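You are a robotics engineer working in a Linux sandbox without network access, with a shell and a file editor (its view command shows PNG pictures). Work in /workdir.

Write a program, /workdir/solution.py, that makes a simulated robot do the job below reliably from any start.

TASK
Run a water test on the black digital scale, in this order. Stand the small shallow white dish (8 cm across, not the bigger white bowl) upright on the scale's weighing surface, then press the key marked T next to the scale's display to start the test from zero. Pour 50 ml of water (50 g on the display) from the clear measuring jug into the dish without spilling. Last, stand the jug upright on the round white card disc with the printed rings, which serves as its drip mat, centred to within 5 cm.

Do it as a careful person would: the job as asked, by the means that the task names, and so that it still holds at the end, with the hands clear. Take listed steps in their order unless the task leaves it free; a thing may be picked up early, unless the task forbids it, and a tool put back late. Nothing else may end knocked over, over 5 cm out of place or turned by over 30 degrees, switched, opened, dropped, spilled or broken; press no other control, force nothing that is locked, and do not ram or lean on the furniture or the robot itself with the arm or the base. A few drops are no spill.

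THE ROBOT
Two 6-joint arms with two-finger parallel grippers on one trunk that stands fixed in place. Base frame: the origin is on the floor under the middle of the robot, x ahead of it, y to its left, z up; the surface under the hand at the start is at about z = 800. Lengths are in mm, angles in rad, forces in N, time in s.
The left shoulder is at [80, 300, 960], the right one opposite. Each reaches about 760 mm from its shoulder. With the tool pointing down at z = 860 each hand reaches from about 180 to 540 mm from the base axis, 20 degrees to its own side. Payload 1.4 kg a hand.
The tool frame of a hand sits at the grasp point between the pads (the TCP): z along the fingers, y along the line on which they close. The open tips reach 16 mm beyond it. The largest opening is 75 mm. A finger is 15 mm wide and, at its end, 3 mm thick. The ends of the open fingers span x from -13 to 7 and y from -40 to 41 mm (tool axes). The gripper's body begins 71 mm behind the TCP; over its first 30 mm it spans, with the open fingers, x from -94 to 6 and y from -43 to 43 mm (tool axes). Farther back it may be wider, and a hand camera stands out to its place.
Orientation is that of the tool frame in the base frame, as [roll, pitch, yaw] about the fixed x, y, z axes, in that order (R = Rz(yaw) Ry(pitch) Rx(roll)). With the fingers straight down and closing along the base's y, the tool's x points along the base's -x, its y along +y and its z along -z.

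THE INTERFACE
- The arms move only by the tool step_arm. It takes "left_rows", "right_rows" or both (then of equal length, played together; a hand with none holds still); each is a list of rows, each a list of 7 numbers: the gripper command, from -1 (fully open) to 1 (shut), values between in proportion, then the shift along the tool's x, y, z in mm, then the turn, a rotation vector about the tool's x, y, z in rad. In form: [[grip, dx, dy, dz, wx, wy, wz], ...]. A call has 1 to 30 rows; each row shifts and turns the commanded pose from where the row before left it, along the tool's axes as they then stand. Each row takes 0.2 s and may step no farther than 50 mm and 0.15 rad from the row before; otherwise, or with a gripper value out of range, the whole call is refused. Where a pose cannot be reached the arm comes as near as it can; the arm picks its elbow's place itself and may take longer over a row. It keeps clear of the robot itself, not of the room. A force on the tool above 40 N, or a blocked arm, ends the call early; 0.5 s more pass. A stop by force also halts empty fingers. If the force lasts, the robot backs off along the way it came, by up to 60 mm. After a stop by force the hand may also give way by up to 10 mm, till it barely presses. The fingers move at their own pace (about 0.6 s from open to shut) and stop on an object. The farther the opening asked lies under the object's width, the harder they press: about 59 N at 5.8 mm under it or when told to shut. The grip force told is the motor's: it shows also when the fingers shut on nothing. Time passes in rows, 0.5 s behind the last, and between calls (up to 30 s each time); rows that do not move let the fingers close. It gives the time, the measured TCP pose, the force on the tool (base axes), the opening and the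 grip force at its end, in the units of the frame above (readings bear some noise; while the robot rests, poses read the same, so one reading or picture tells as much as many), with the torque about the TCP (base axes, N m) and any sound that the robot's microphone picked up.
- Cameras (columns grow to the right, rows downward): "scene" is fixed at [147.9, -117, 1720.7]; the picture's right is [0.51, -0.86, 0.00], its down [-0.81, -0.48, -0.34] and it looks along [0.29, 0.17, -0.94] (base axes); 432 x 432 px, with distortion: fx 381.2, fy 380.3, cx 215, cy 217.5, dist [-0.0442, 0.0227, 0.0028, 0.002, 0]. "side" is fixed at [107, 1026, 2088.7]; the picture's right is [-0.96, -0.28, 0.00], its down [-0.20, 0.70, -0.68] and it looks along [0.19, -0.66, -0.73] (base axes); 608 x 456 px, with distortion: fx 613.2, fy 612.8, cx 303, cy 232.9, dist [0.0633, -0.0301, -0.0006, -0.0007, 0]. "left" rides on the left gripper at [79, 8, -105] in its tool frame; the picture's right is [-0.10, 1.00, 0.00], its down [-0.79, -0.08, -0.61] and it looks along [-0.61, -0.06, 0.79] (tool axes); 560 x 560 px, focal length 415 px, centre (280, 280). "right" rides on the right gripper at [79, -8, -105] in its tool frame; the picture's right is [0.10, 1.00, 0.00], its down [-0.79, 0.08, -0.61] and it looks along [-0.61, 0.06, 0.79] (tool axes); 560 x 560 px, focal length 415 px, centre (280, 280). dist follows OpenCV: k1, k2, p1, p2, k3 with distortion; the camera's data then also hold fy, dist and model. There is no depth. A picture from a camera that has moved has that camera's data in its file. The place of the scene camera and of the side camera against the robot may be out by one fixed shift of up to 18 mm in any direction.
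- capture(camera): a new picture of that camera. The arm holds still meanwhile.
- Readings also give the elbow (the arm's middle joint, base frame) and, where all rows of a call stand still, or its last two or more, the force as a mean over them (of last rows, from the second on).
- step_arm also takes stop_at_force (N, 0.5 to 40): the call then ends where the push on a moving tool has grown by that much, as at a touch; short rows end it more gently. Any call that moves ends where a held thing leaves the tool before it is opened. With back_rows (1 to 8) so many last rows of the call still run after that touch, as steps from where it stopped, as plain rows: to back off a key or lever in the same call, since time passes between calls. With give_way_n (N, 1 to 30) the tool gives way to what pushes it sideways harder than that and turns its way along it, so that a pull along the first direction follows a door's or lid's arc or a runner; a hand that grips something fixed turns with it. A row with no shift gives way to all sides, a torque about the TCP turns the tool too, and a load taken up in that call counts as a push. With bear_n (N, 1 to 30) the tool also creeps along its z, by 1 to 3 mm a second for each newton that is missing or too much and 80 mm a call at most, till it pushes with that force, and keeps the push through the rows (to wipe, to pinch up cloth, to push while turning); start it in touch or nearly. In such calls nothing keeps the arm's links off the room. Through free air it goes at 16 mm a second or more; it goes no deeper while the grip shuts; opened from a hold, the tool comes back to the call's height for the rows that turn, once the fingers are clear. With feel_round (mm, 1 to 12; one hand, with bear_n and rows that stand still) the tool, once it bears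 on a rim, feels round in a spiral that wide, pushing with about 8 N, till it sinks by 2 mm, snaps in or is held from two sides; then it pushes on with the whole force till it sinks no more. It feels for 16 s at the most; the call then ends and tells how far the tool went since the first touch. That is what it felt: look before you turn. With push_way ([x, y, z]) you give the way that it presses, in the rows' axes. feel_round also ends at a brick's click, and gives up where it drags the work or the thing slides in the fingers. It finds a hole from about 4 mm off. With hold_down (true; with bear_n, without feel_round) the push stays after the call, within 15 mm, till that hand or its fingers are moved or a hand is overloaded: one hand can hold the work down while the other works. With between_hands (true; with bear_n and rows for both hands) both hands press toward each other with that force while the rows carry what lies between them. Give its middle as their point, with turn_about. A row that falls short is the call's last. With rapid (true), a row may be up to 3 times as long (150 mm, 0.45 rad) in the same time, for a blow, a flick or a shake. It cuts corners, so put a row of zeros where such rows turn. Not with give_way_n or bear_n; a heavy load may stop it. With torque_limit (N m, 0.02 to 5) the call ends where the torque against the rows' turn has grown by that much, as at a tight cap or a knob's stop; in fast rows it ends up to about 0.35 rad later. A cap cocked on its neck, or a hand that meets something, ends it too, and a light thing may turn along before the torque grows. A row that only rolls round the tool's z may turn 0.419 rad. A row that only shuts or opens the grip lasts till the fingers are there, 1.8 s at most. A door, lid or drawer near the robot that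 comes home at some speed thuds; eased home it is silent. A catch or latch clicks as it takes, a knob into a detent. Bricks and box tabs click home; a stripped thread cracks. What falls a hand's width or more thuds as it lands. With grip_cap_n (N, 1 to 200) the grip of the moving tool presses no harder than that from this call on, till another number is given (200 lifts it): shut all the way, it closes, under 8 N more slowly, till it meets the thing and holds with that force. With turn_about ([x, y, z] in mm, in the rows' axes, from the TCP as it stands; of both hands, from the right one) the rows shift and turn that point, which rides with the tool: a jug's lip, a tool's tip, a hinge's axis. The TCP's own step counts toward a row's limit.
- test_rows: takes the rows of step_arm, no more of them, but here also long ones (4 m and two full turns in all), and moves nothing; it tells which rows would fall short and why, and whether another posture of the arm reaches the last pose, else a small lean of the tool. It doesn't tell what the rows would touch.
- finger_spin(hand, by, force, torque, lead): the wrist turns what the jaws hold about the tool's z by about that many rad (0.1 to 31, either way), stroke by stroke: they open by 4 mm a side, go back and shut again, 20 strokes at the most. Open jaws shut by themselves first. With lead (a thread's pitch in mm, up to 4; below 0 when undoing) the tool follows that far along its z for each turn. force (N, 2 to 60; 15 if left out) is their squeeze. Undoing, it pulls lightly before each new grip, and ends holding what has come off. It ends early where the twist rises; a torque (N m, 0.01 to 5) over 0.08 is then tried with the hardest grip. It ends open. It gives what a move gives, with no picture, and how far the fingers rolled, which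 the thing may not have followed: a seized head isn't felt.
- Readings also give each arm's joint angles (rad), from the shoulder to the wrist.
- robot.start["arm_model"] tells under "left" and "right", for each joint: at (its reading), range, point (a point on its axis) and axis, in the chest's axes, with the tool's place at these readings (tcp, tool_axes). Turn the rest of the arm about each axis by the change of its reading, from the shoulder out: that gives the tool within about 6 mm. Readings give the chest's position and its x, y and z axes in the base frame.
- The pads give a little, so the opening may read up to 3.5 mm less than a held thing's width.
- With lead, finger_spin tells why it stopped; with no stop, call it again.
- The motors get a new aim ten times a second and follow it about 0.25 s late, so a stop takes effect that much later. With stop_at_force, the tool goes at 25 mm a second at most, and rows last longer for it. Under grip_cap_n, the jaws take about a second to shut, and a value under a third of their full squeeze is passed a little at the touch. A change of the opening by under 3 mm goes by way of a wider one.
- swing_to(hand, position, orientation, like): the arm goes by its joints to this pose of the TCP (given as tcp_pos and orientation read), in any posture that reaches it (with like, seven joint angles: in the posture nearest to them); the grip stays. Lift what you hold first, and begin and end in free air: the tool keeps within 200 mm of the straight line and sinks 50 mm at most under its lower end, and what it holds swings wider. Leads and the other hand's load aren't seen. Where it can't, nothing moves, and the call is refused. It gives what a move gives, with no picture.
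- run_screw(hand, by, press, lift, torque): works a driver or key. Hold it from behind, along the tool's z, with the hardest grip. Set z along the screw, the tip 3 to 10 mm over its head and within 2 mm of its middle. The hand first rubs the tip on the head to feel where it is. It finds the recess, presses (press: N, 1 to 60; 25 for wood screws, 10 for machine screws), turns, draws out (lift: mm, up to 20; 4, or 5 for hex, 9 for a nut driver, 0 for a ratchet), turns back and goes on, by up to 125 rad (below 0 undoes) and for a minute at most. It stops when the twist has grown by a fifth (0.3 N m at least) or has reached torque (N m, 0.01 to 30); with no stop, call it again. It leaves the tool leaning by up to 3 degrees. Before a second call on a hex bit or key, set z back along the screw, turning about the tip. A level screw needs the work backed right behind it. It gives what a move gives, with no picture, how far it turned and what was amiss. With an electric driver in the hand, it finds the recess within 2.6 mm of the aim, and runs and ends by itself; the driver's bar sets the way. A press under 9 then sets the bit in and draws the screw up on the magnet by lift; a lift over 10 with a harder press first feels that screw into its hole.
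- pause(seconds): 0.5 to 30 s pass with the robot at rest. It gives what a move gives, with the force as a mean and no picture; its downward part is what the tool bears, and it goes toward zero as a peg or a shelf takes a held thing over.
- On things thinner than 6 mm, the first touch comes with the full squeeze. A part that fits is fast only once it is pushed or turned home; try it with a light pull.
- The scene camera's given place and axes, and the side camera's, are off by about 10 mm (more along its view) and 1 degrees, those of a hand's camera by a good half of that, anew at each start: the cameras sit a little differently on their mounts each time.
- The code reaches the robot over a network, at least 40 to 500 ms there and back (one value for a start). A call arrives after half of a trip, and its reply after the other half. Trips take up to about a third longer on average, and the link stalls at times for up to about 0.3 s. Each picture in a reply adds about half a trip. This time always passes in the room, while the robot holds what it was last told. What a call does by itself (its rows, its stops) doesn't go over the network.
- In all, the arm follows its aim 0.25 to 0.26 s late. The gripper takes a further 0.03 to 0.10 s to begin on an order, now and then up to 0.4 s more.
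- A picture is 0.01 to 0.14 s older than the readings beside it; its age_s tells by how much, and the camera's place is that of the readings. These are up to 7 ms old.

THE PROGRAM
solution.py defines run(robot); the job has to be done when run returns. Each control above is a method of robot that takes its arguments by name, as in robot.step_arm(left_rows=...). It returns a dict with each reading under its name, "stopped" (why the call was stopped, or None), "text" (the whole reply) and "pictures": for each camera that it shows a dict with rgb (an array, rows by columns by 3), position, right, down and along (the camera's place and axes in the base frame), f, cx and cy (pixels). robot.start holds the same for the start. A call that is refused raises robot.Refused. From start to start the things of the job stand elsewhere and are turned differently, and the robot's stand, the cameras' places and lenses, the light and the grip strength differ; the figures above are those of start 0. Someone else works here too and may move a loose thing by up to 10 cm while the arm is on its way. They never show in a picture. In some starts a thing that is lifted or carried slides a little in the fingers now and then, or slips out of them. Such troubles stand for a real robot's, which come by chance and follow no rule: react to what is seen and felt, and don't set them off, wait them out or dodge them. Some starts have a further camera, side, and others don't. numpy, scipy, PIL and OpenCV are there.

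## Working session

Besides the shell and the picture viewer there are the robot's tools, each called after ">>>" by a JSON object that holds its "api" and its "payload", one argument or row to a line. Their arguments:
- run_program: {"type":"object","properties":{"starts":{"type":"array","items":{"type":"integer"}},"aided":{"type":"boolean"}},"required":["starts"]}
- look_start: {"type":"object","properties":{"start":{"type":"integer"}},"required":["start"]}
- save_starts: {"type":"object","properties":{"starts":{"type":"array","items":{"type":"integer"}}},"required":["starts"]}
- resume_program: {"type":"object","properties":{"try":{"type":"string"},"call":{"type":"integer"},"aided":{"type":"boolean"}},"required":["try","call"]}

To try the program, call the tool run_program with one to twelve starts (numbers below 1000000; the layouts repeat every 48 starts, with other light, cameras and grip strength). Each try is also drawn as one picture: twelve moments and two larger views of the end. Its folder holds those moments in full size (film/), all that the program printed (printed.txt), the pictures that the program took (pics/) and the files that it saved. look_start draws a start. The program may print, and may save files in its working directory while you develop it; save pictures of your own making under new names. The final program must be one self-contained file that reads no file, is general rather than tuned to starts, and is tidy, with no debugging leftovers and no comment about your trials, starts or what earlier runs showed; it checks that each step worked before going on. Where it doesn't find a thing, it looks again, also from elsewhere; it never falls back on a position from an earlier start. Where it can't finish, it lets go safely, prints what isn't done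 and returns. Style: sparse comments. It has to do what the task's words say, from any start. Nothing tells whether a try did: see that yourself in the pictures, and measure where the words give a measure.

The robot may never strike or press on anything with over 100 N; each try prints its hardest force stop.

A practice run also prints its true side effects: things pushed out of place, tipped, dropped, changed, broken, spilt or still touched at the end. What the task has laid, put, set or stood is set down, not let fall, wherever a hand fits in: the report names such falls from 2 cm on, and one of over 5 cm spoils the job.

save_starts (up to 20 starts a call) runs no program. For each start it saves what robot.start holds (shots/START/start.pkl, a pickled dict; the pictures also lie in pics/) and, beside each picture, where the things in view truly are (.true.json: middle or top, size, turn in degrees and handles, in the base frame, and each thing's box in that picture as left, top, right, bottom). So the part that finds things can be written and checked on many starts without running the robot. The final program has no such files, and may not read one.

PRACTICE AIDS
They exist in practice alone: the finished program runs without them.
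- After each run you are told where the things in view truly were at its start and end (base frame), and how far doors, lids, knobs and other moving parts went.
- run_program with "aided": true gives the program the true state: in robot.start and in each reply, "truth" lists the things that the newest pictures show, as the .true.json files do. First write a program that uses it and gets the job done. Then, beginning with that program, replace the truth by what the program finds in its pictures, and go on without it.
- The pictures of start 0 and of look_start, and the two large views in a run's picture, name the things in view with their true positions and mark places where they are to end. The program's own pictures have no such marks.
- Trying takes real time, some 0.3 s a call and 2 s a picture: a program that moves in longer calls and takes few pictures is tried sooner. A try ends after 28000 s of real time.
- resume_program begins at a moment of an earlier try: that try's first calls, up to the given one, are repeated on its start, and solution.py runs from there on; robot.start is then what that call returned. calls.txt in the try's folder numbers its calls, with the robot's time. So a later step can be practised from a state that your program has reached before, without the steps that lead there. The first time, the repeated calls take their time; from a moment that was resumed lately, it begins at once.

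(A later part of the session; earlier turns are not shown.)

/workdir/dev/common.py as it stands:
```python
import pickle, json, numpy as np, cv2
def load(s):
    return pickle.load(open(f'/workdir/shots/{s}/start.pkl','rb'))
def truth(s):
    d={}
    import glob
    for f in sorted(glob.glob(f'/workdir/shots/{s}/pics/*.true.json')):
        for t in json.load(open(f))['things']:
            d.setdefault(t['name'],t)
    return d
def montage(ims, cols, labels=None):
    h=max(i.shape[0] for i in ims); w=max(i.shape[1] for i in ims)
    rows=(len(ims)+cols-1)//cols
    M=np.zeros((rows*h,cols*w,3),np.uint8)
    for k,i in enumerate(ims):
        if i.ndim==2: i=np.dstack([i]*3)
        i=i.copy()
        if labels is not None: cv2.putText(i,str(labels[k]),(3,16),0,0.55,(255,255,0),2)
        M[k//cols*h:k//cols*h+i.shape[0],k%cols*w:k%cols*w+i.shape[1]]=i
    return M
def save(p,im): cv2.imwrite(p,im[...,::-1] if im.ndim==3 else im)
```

View /workdir/dev/m0.png

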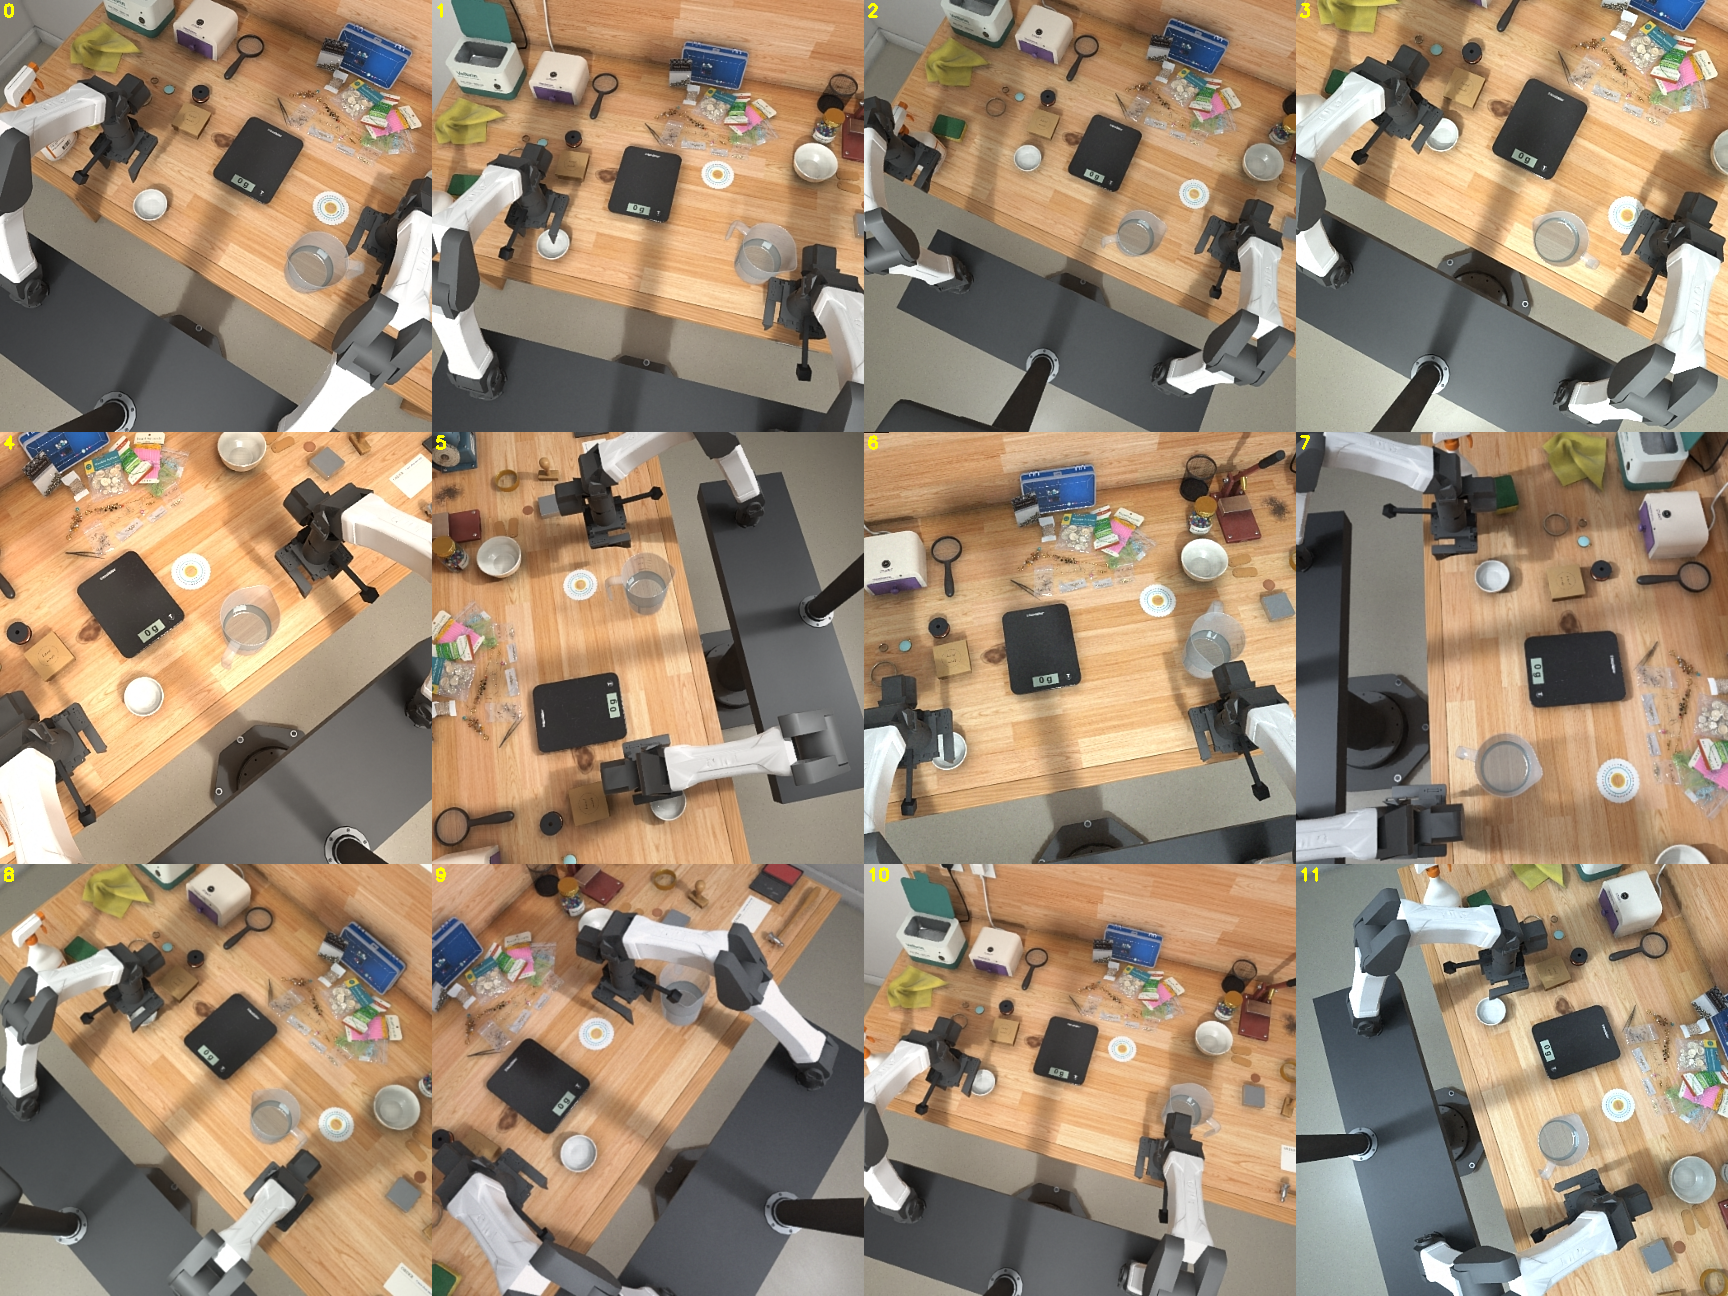

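View /workdir/dev/m1.png

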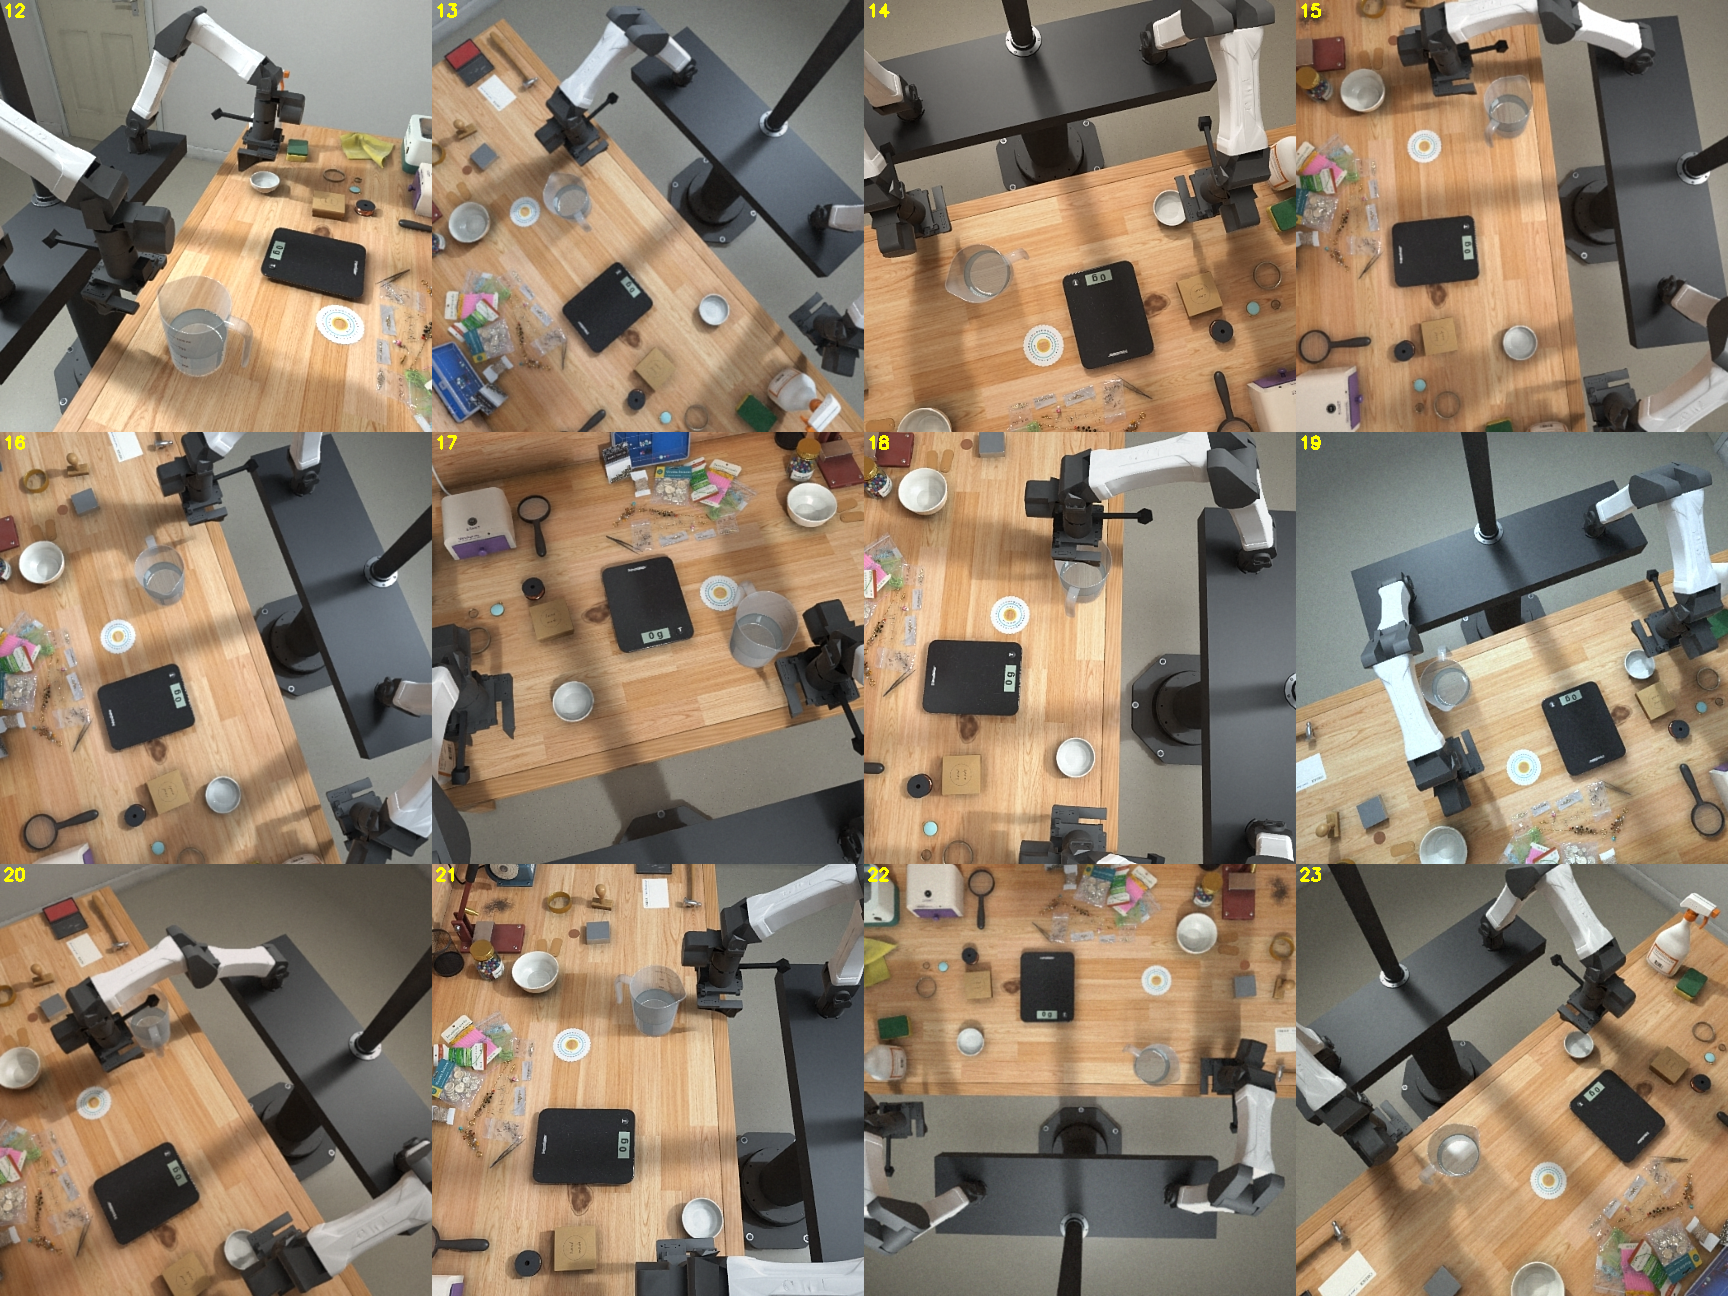

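```bash
cd /workdir/dev; python3 -c "
from common import *
ims=[cv2.resize(load(s)['pictures']['scene']['rgb'],(288,288),interpolation=cv2.INTER_AREA) for s in range(24,48)]
save('m.png',montage(ims,6,range(24,48)))
for s in range(48):
    st=load(s);p=st['pictures']
    print(s,p['scene']['position'],p['scene']['along'].round(2),p['scene']['f'],p['scene']['rgb'].shape,'|',p['side']['position'],p['side']['f'],'|',p['left']['f'],st['left_tcp_pos'],st['right_tcp_pos'])
"; cat ../shots/12/pics/000_right.true.json | head -c 1500
```

```text
0 [ 147.9 -117.  1720.7] [ 0.29  0.17 -0.94] 381.2 (432, 432, 3) | [ 107.  1026.  2088.7] 613.2 | 415.2 [396.7, 299.6, 884.1] [497.9, -298.8, 877.9]
1 [ 130.2  -40.9 1735.7] [ 0.39  0.1  -0.92] 380.4 (432, 432, 3) | [ 650.9 -941.9 1663.9] 613.2 | 415.2 [397.6, 303.0, 885.3] [306.3, -300.2, 884.3]
2 [ 172.9   -4.4 1835.5] [ 0.19  0.09 -0.98] 349.9 (432, 432, 3) | [ 804.7 -725.  1818.9] 613.2 | 415.2 [239.4, 497.6, 985.7] [394.2, -300.5, 884.9]
3 [ 299.8  -42.9 1771.1] [ 0.07  0.03 -1.  ] 394.1 (432, 432, 3) | [ 894.9  177.2 1573.6] 503.0 | 415.2 [397.9, 298.9, 885.3] [397.7, -302.9, 884.5]
4 [ 273.1   70.6 1690.1] [ 0.18 -0.14 -0.97] 405.4 (432, 432, 3) | [ 884.4  311.4 1484.8] 532.2 | 415.2 [396.6, 298.6, 885.3] [397.4, -302.6, 884.6]
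5 [ 440.3  274.9 1778.2] [-0.05 -0.25 -0.97] 385.7 (432, 432, 3) | [ 734.3 1055.4 2166.9] 613.2 | 415.2 [396.5, 300.6, 884.8] [398.4, -297.8, 884.2]
6 [ 232.9    3.3 1820.3] [ 0.36 -0.07 -0.93] 451.0 (432, 432, 3) | [ -48.  -876.7 2281. ] 613.2 | 415.2 [396.0, 299.6, 886.8] [307.0, -302.9, 884.5]
7 [ 514.9 -249.9 1802.9] [ 0.02  0.28 -0.96] 450.5 (432, 432, 3) | [ 802.7 -653.2 1482.5] 435.3 | 415.2 [398.2, 303.4, 885.4] [306.1, -302.3, 884.5]
8 [ 153.2 -274.3 2119. ] [ 0.22  0.22 -0.95] 514.7 (432, 432, 3) | [ 548.7  606.1 1595.8] 482.1 | 415.2 [397.9, 299.4, 885.4] [305.6, -302.2, 884.4]
9 [ 198.3  146.1 1709.3] [ 0.19 -0.25 -0.95] 381.5 (432, 432, 3) | [ 804.9  340.  1536.7] 546.1 | 415.2 [397.5, 299.3, 884.8] [485.2, -197.4, 878.0]
10 [ 201.  -109.1 1794.9] [ 0.32  0.09 -0.94] 333.5 (432, 432, 3) | [ 717.5 -872.4 1866.9] 613.2 | 415.2 [396.0, 301.4, 887.1] [306.8, -302.5, 884.7]
11 [ 323.9 -101.6 1751. ] [ 0.04  0.13 -0.99] 340.8 (432, 432, 3) | [ 762.1 -455.7 1519.3] 446.5 | 415.2 [398.8, 300.8, 885.1] [398.5, -300.7, 884.5]
12 [ 641.5 -638.4 1452.9] [-0.26  0.73 -0.63] 391.6 (432, 432, 3) | [ 833.9  585.9 1454. ] 541.6 | 415.2 [397.6, 299.9, 885.0] [296.1, -245.4, 884.5]
13 [ 587.8  127.9 1909.3] [-0.13 -0.15 -0.98] 366.9 (432, 432, 3) | [ 346.9  655.6 1689.1] 481.4 | 415.2 [251.7, 482.6, 885.3] [399.5, -300.6, 885.2]
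14 [ 538.    -8.5 1760.3] [-0.13  0.03 -0.99] 411.3 (432, 432, 3) | [ 777.8 -751.7 1770. ] 613.2 | 415.2 [397.2, 302.1, 885.6] [303.4, -300.3, 885.0]
15 [ 432.3  199.7 1857.5] [-0.01 -0.14 -0.99] 401.1 (432, 432, 3) | [ 251.7  763.5 1542.7] 471.4 | 415.2 [224.4, 507.3, 889.1] [497.0, -299.3, 872.7]
16 [ 503.3  243.4 1868. ] [-0.06 -0.17 -0.98] 409.2 (432, 432, 3) | [  70.1  790.9 1948. ] 566.2 | 415.2 [219.0, 510.9, 887.1] [306.4, -300.2, 884.3]
17 [ 163.2   38.6 1719.4] [ 0.35 -0.08 -0.93] 451.3 (432, 432, 3) | [ 671.7 -857.5 1737.3] 613.2 | 415.2 [397.9, 300.1, 885.2] [305.6, -302.5, 884.4]
18 [ 439.4   93.  1758.9] [ 0.01 -0.18 -0.98] 421.4 (432, 432, 3) | [ 696.3 -644.8 1413.3] 549.1 | 415.2 [396.3, 300.8, 896.8] [416.6, -298.6, 901.8]
19 [ 544.7 -119.  1765.8] [-0.21  0.08 -0.98] 339.7 (432, 432, 3) | [ 753.  -936.1 2184.6] 613.2 | 415.2 [396.8, 299.5, 888.4] [499.0, -300.3, 887.0]
20 [ 555.3  203.4 1748.9] [-0.18 -0.31 -0.93] 375.2 (432, 432, 3) | [ 846.1 -416.2 1598.9] 421.3 | 415.2 [398.4, 302.9, 884.9] [498.7, -298.5, 891.1]
21 [ 505.5  271.  1749.1] [-0.   -0.39 -0.92] 431.3 (432, 432, 3) | [  94.1 -746.2 1864.5] 613.2 | 415.2 [394.3, 300.5, 892.1] [305.8, -300.1, 884.8]
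22 [ 437.   -48.3 1900.5] [-0.02  0.04 -1.  ] 348.3 (432, 432, 3) | [ 712.  -569.4 1644.8] 425.4 | 415.2 [248.3, 486.7, 883.3] [377.9, -408.4, 884.6]
23 [ 662.  -186.  1717.4] [-0.26  0.24 -0.94] 361.3 (432, 432, 3) | [ 498.8 -661.8 1400.8] 598.4 | 415.2 [397.7, 298.1, 885.7] [306.8, -302.6, 884.6]
24 [ 448.1 -310.7 1745.6] [-0.05  0.37 -0.93] 384.3 (432, 432, 3) | [ 879.2  399.7 1563.2] 594.0 | 415.2 [397.9, 299.7, 886.7] [397.8, -299.3, 885.7]
25 [ 769.4  -98.5 1729.5] [-0.37  0.09 -0.92] 384.8 (432, 432, 3) | [ 761.9 -651.9 1415.3] 476.1 | 415.2 [394.1, 300.7, 889.4] [484.2, -196.0, 877.5]
26 [ 436.5  159.1 1747.1] [-0.09 -0.22 -0.97] 381.1 (432, 432, 3) | [ 714.9 -392.9 1598.7] 432.1 | 415.2 [397.2, 299.2, 887.0] [398.2, -302.8, 885.8]
27 [ 142.2 -104.7 1790.8] [ 0.19  0.11 -0.98] 402.9 (432, 432, 3) | [ 670.7 -556.3 1518.5] 451.5 | 415.2 [397.1, 300.5, 884.5] [398.6, -297.8, 884.5]
28 [ 128.6   27.7 1720.8] [ 0.34 -0.1  -0.93] 371.9 (432, 432, 3) | [ 650.9 -560.6 1540. ] 461.1 | 415.2 [399.8, 298.7, 888.3] [499.3, -301.9, 887.5]
29 [ 526.5  226.4 1739.6] [-0.15 -0.38 -0.91] 402.5 (432, 432, 3) | [ 796.9 -523.8 1543.4] 432.5 | 415.2 [396.9, 302.4, 884.7] [498.0, -301.3, 885.0]
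30 [ 309.6  -64.7 2137.5] [ 0.05  0.05 -1.  ] 510.0 (432, 432, 3) | [ 718.4 -558.  1498.1] 471.0 | 415.2 [399.3, 298.6, 885.8] [398.9, -300.2, 885.1]
31 [ 578.3  158.  1880.9] [-0.13 -0.15 -0.98] 388.4 (432, 432, 3) | [ 873.2 -309.7 1694.6] 413.2 | 415.2 [241.5, 496.7, 894.7] [399.0, -300.2, 884.8]
32 [ 352.5 -232.7 1802.2] [ 0.04  0.23 -0.97] 392.4 (432, 432, 3) | [ 789.3 -959.6 2252.4] 613.2 | 415.2 [398.3, 299.0, 883.9] [300.6, -243.5, 884.3]
33 [ 217.9  -61.  1797.9] [ 0.18  0.14 -0.97] 366.1 (432, 432, 3) | [ 802.2  508.5 1618.1] 546.1 | 415.2 [224.6, 504.9, 884.4] [395.7, -298.8, 884.6]
34 [ 330.9 -111.2 1847. ] [ 0.14 -0.   -0.99] 390.9 (432, 432, 3) | [ 920.3  269.  1662.8] 580.9 | 415.2 [399.0, 298.6, 887.6] [399.7, -300.3, 885.8]
35 [ 236.8   -5.5 1781.2] [ 0.29 -0.04 -0.96] 436.3 (432, 432, 3) | [ 808.4 -405.  1629.3] 418.1 | 415.2 [397.5, 301.5, 885.9] [307.1, -302.0, 884.8]
36 [ 408.5  -57.8 1816.6] [ 0.11  0.03 -0.99] 404.3 (432, 432, 3) | [ 885.7  615.6 1412.8] 577.3 | 415.2 [398.4, 297.0, 886.2] [306.5, -302.2, 884.4]
37 [ 303.   -25.7 1781.6] [ 0.12 -0.01 -0.99] 451.1 (432, 432, 3) | [ 823.1 -549.9 1487.5] 459.6 | 415.2 [399.6, 298.3, 885.4] [397.4, -302.8, 884.4]
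38 [ 372.7 -164.4 1824.9] [ 0.13  0.21 -0.97] 378.6 (432, 432, 3) | [ 698.9 -741.3 1882. ] 613.2 | 415.2 [246.0, 491.3, 885.3] [306.7, -300.6, 884.6]
39 [ 454.6  147.  1893.3] [ 0.03 -0.09 -1.  ] 454.4 (432, 432, 3) | [ 773.  -541.3 1553.9] 514.3 | 415.2 [288.2, 571.3, 887.1] [302.8, -302.1, 884.3]
40 [ 114.5  113.5 1752.9] [ 0.36 -0.19 -0.92] 441.0 (432, 432, 3) | [ 721.2  553.3 1518.2] 613.2 | 415.2 [397.6, 303.1, 884.8] [497.4, -303.8, 881.5]
41 [ 450.9  -53.  1799.4] [-0.07  0.07 -0.99] 355.9 (432, 432, 3) | [ 786.  -538.3 1474.1] 441.9 | 415.2 [399.1, 301.1, 885.8] [398.6, -301.3, 885.7]
42 [ 529.1  147.  1745.7] [-0.19 -0.17 -0.97] 364.2 (432, 432, 3) | [ 765.6 -942.  1516.5] 613.2 | 415.2 [397.1, 297.3, 885.2] [306.5, -298.6, 884.4]
43 [ 508.2 -179.5 1721.5] [-0.2   0.19 -0.96] 359.9 (432, 432, 3) | [ 936.7  892.5 2094.8] 613.2 | 415.2 [396.8, 300.8, 886.4] [398.2, -300.3, 885.6]
44 [ 727.2 -103.4 1837.2] [-0.27  0.11 -0.96] 416.7 (432, 432, 3) | [ 944.1  485.1 1643.3] 600.9 | 415.2 [252.4, 478.2, 980.2] [306.9, -299.9, 884.4]
45 [ 318.4  -51.9 1745.3] [ 0.02  0.07 -1.  ] 403.2 (432, 432, 3) | [ 774.4 1031.7 2051.7] 613.2 | 415.2 [396.5, 299.2, 884.8] [397.0, -299.8, 884.5]
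46 [ 506.5  219.5 1821.8] [-0.08 -0.29 -0.95] 434.8 (432, 432, 3) | [ 980.4  604.1 1898.2] 613.2 | 415.2 [397.8, 302.9, 885.0] [497.3, -299.7, 883.4]
47 [ 252.2 -233.5 1777.4] [ 0.23  0.17 -0.96] 391.7 (432, 432, 3) | [ 961.5  399.5 1524.4] 581.1 | 415.2 [393.2, 300.2, 888.6] [377.8, -408.3, 884.6]
{"time_s": 0.0, "things": [{"name": "dip dish", "centre": [459.0, 302.0, 815.0], "size": [85.0, 83.0, 30.0], "yaw": 152.0, "tilt": 0, "foot_top_z": [800.0, 830.0]}, {"name": "kitchen scale pan", "top": [658.0, 40.0, 818.0], "size": [146.0, 140.0], "yaw": -90.0}, {"name": "kitchen scale tare button", "centre": [554.0, -15.0, 819.0], "handles": [[554.0, -15.0, 821.0]], "moves": "slides", "axis": [0.0, 0.0, -1.0], "now": -0.0, "shut_open": [0.0, 2.0]}, {"name": "measuring jug", "centre": [484.0, -260.0, 872.0], "size": [173.0, 120.0, 145.0], "yaw": -8.0, "tilt": 0, "foot_top_z": [800.0, 945.0], "handles": [[564.0, -271.0, 880.0]], "box": [147, 335, 322, 494]}, {"name": "braiding disc", "centre": [713.0, -109.0, 801.0], "size": [93.0, 93.0, 2.0], "yaw": -83.0, "tilt": 0, "foot_top_z": [800.0, 802.0]}, {"name": "spray bottle", "centre": [405.0, 525.0, 935.0], "size": [111.0, 58.0, 270.0], "yaw": -180.0, "tilt": 0, "foot_top_z": [800.0, 1070.0]}, {"name": "gift box lid", "centre": [645.0, 255.0, 824.0], "size": [82.0, 82.0, 15.0], "yaw": -86.0, "tilt": 0, "foot_top_z": [816.0, 831.0]}, {"name": "gift box", "centre": [645.0, 255.0, 815.0], "size": [76.0, 76.0, 30.0], "yaw": -86.0, "tilt": 0, "foot_top_z": [800.0, 830.0]}, {"name": "sponge", "centre": [515.0, 525.0, 816.0], "corners": [[551.0, 485.0, 803.0], [538.0, 574.0, 803.0], [479.0, 565.0, 817.0], [492.0, 476.0, 829.0]], "top_z": 832.0}, {"name": "spray bottle trigger", "centre": [442.0, 525.0, 1025.0], "handles": [[449.0, 525.
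```

View /workdir/dev/m.png

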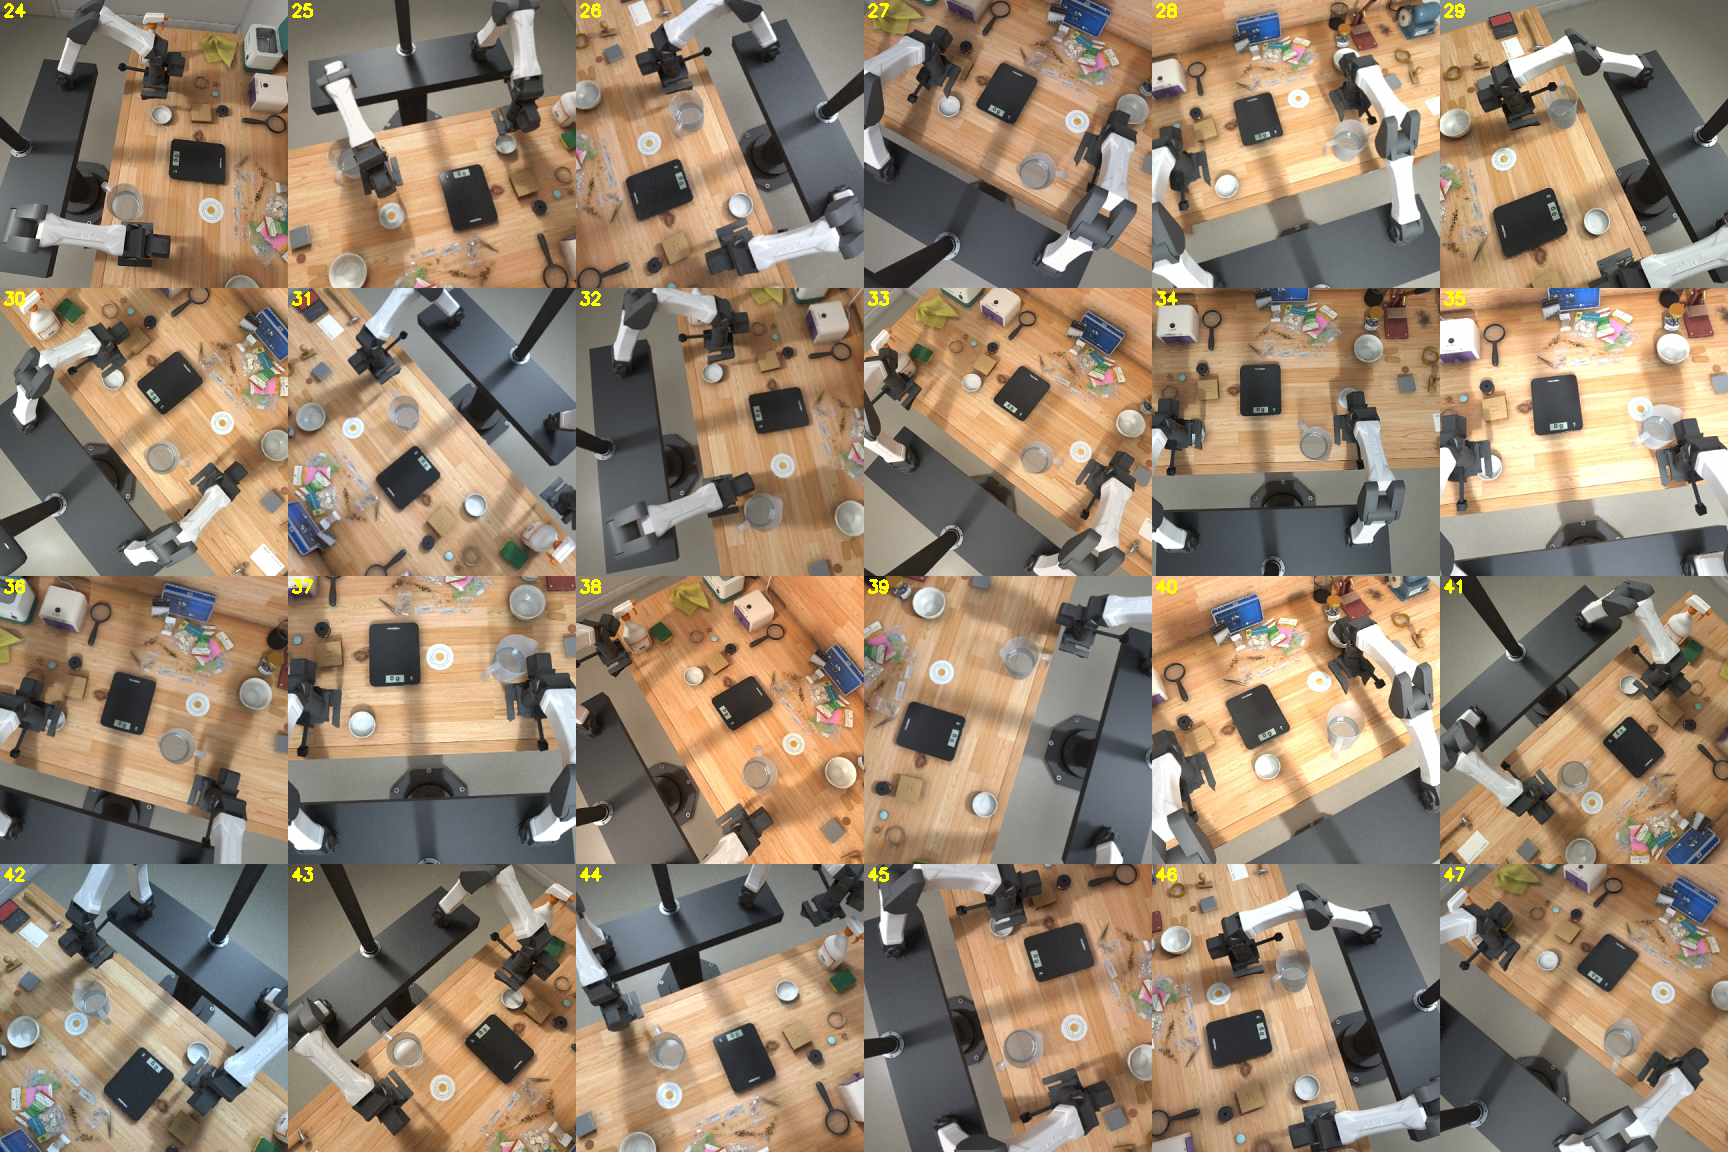

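```bash
cd /workdir/dev; python3 -c "
from common import *
ss=[6,12,21,32,37,10]
save('m.png',montage([load(s)['pictures']['right']['rgb'] for s in ss],3,ss))
ims=[]
for s in [12,23,18,25,7,36,40,4]:
    t=[x for x in json.load(open(f'../shots/{s}/pics/000_side.true.json'))['things'] if x['name']=='measuring jug']
    cam='side'
    if s==12:
        cam='scene';t=[x for x in json.load(open(f'../shots/{s}/pics/000_scene.true.json'))['things'] if x['name']=='measuring jug']
    if not t or 'box' not in t[0]: continue
    b=t[0]['box'];im=load(s)['pictures'][cam]['rgb']
    cx,cy=(b[0]+b[2])//2,(b[1]+b[3])//2
    im=cv2.getRectSubPix(im,(130,130),(cx,cy))
    ims.append(cv2.resize(im,(390,390),interpolation=cv2.INTER_CUBIC))
save('m2.png',montage(ims,4))
"
```

```text
(no output)
```

View /workdir/dev/m.png

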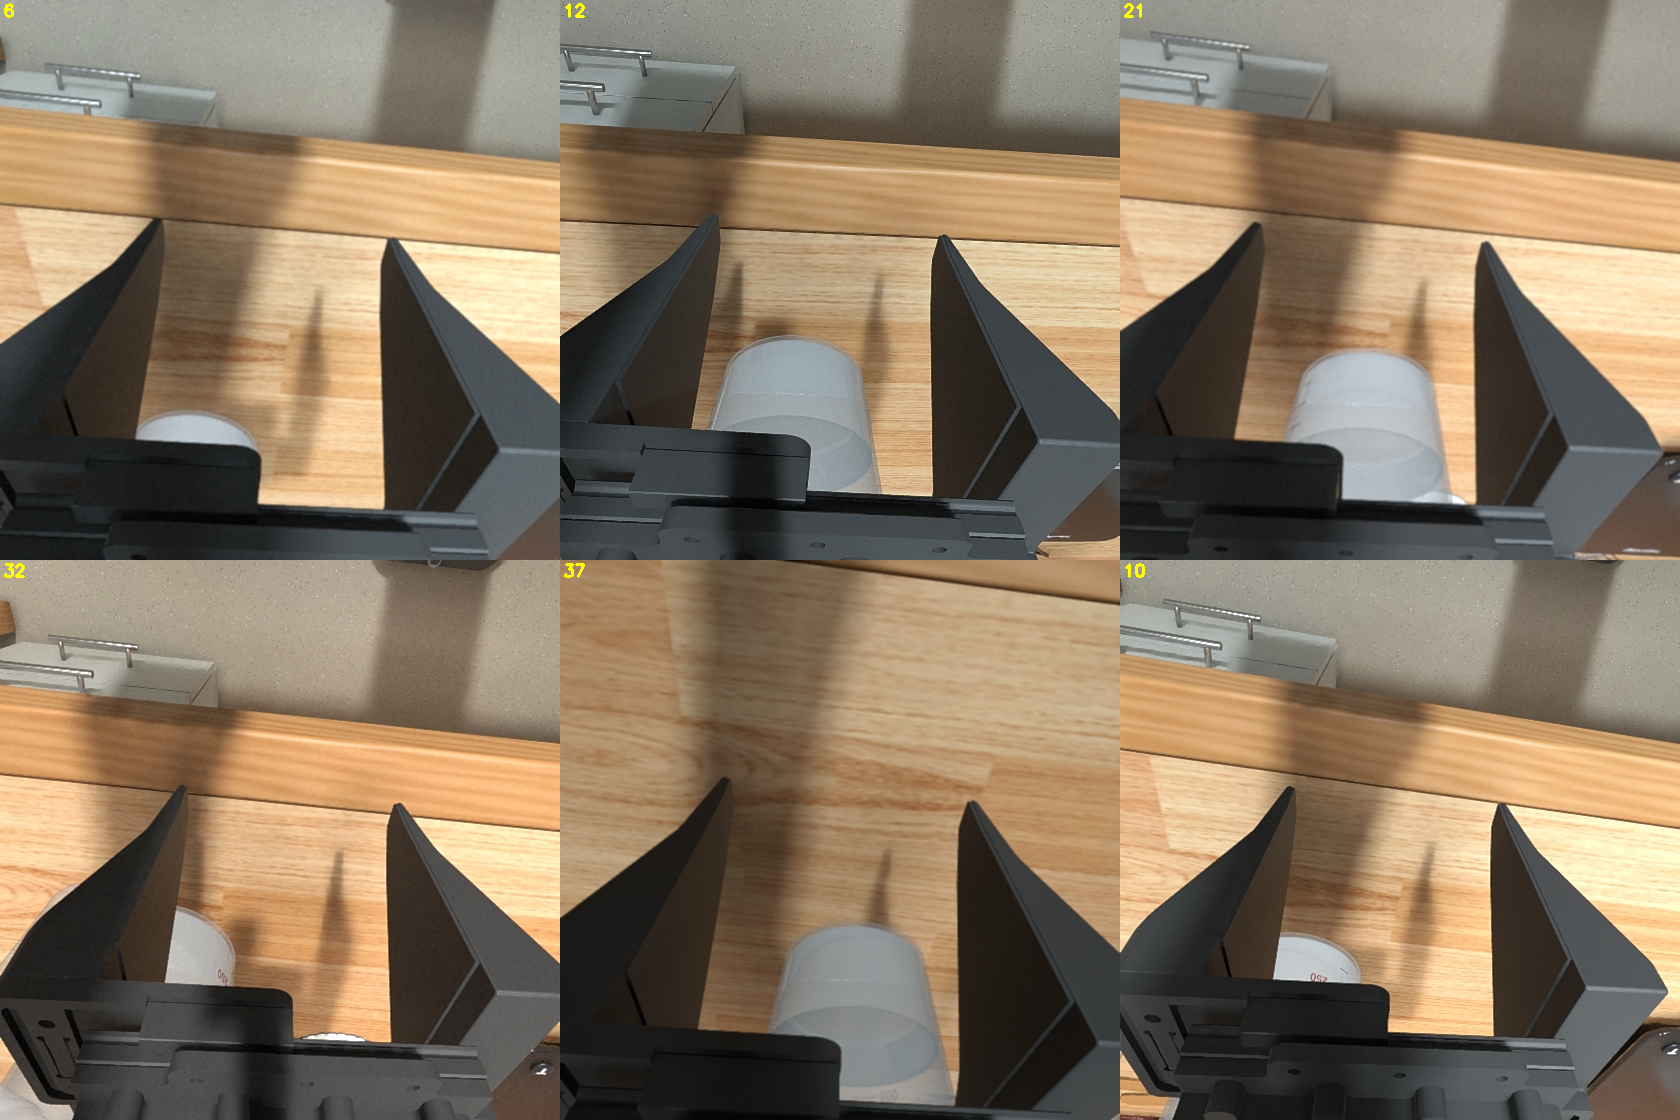

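View /workdir/dev/m2.png

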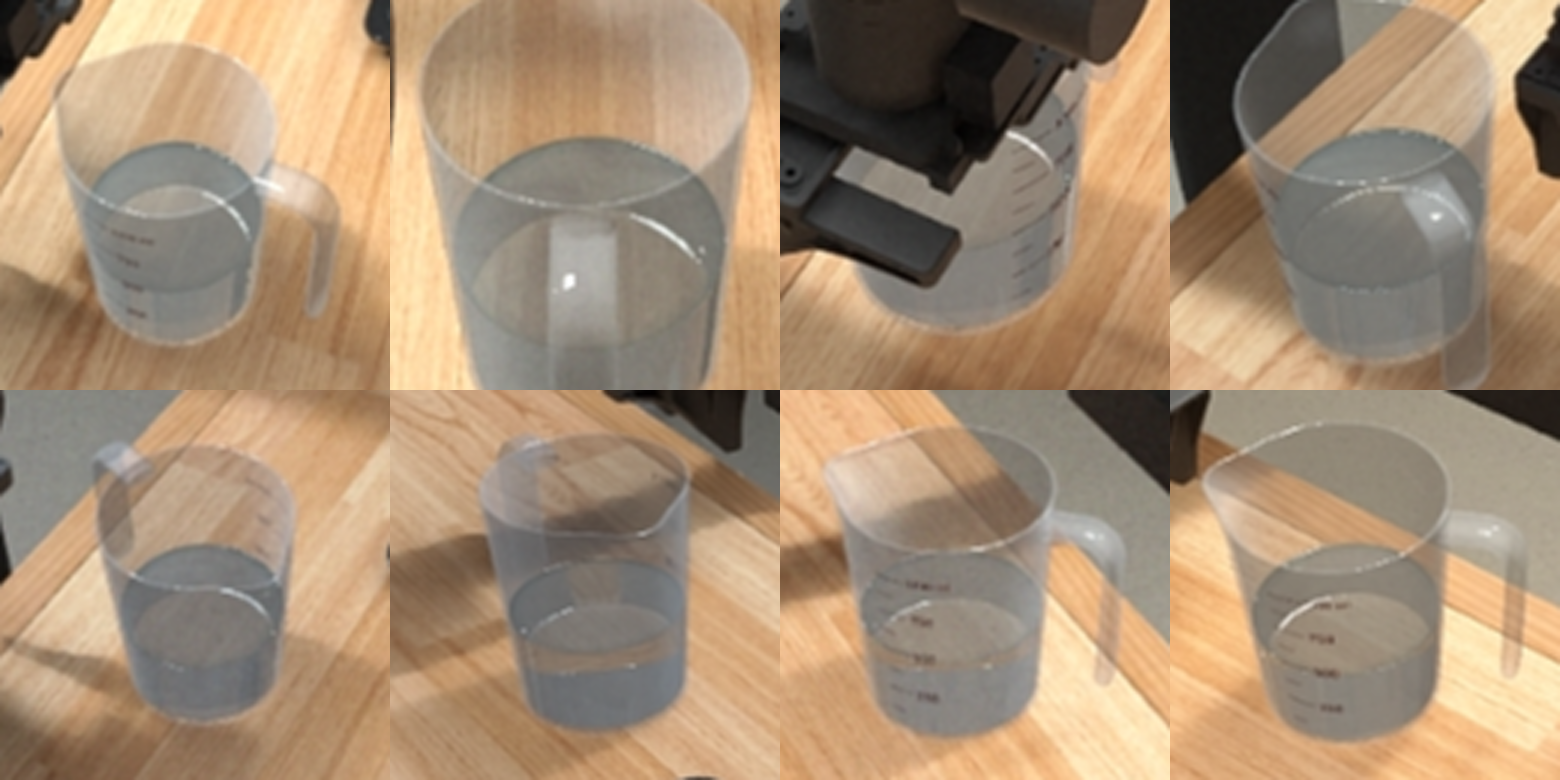

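```bash
cd /workdir/dev; cat > kin0.py <<'E'
from common import *
from scipy.spatial.transform import Rotation as Rot
def fk(m,q):
    R=np.eye(3);t=np.zeros(3);pts=[];ax=[]
    for i in range(7):
        a=np.array(m['axis'][i]);p=np.array(m['point'][i])
        pts.append(R@p+t);ax.append(R@a)
        if not a.any(): continue
        Ri=Rot.from_rotvec(a/np.linalg.norm(a)*(q[i]-m['at'][i])).as_matrix()
        t=R@(p-Ri@p)+t;R=R@Ri
    return R@np.array(m['tcp'])+t+[0,0,960],R@np.array(m['tool_axes']).T,np.array(pts),np.array(ax)
if __name__=='__main__':
    np.set_printoptions(suppress=True,precision=3,linewidth=150)
    s0=load(0)
    for h in('left','right'):
        m=s0['arm_model'][h]
        p,R,pts,ax=fk(m,[0,0,0,0,0,np.pi/2,0]);print(h,p,R,pts,ax,sep='\n')
        for s in [2,9,12,39,22,44]:
            st=load(s);p,R,_,_=fk(m,st[h+'_joint angles'])
            print(s,p-st[h+'_tcp_pos'],(Rot.from_matrix(R)*Rot.from_euler('xyz',st[h+'_orientation']).inv()).as_rotvec(),st['chest position'],st[h+'_joint angles'])
E
python3 kin0.py
```

```text
left
[  64.028  299.961 1709.321]
[[ 1. -0.  0.]
 [ 0.  1.  0.]
 [ 0. -0.  1.]]
[[ 60.    300.    -40.9  ]
 [ 80.    299.965  -0.   ]
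 [ 80.    299.965   0.   ]
 [ 79.984 299.95  264.038]
 [ 20.045 299.912 509.041]
 [-19.484 299.939 583.072]
 [ 20.055 299.965 618.342]]
[[ 0.  0. -1.]
 [-0.  1.  0.]
 [ 0.  0.  0.]
 [-0.  1.  0.]
 [-0.  1.  0.]
 [-1. -0.  0.]
 [-0. -0. -1.]]
2 [ 0.384 -0.325  0.164] [-0.001 -0.    -0.001] [-0.1, 0.0, 960.1] [-0.719, 0.098, 0.0, 1.7, 1.342, 1.578, -0.716]
9 [0.251 0.012 0.401] [ 0.001 -0.002  0.   ] [0.2, -0.1, 960.1] [0.0, 0.466, 0.0, 1.627, 1.045, 1.566, -0.003]
12 [ 0.004 -0.193 -0.429] [ 0.001  0.    -0.002] [-0.1, -0.1, 960.0] [0.005, 0.468, 0.0, 1.627, 1.045, 1.578, -0.005]
39 [0.441 0.097 0.138] [ 0.001 -0.    -0.002] [0.0, 0.1, 960.1] [-0.782, 0.466, 0.0, 1.618, 1.044, 1.574, -0.78]
22 [ 0.068 -0.127  0.216] [-0.001 -0.001 -0.001] [-0.1, -0.1, 959.9] [-0.675, 0.178, 0.0, 2.025, 0.946, 1.574, -0.674]
44 [0.273 0.082 0.102] [-0. -0.  0.] [0.1, -0.0, 960.0] [-0.642, 0.113, 0.0, 1.709, 1.344, 1.576, -0.649]
right
[  63.923 -300.026 1709.211]
[[ 1.  0. -0.]
 [-0.  1. -0.]
 [ 0.  0.  1.]]
[[  60.    -300.     -40.9  ]
 [  80.    -300.021   -0.   ]
 [  80.    -300.021   -0.   ]
 [  80.016 -299.928  263.94 ]
 [  19.989 -299.977  508.941]
 [ -19.564 -300.016  582.945]
 [  19.895 -300.013  618.248]]
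[[ 0.  0.  1.]
 [ 0.  1.  0.]
 [ 0.  0.  0.]
 [ 0.  1.  0.]
 [ 0.  1.  0.]
 [ 1. -0.  0.]
 [-0. -0.  1.]]
2 [ 0.049 -0.046  0.048] [-0.001  0.    -0.001] [-0.1, 0.0, 960.1] [0.003, 0.468, 0.0, 1.628, 1.058, 1.578, -0.007]
9 [ 0.371 -0.535 -0.257] [-0.001  0.    -0.001] [0.2, -0.1, 960.1] [0.216, 0.894, 0.0, 0.944, 1.293, 1.576, 0.215]
12 [ 0.417  0.116 -0.05 ] [ 0.002 -0.     0.   ] [-0.1, -0.1, 960.0] [0.192, 0.134, 0.0, 2.073, 0.944, 1.569, 0.19]
39 [-0.233 -0.084 -0.161] [-0.001  0.002  0.   ] [0.0, 0.1, 960.1] [-0.003, 0.14, 0.0, 2.068, 0.946, 1.578, -0.005]
22 [ 0.044  0.051 -0.15 ] [0.001 0.    0.002] [-0.1, -0.1, 959.9] [-0.288, 0.456, 0.0, 1.646, 1.04, 1.578, -0.284]
44 [-0.434  0.097 -0.242] [ 0.     0.002 -0.001] [0.1, -0.0, 960.0] [0.005, 0.14, 0.0, 2.065, 0.934, 1.576, -0.003]
```

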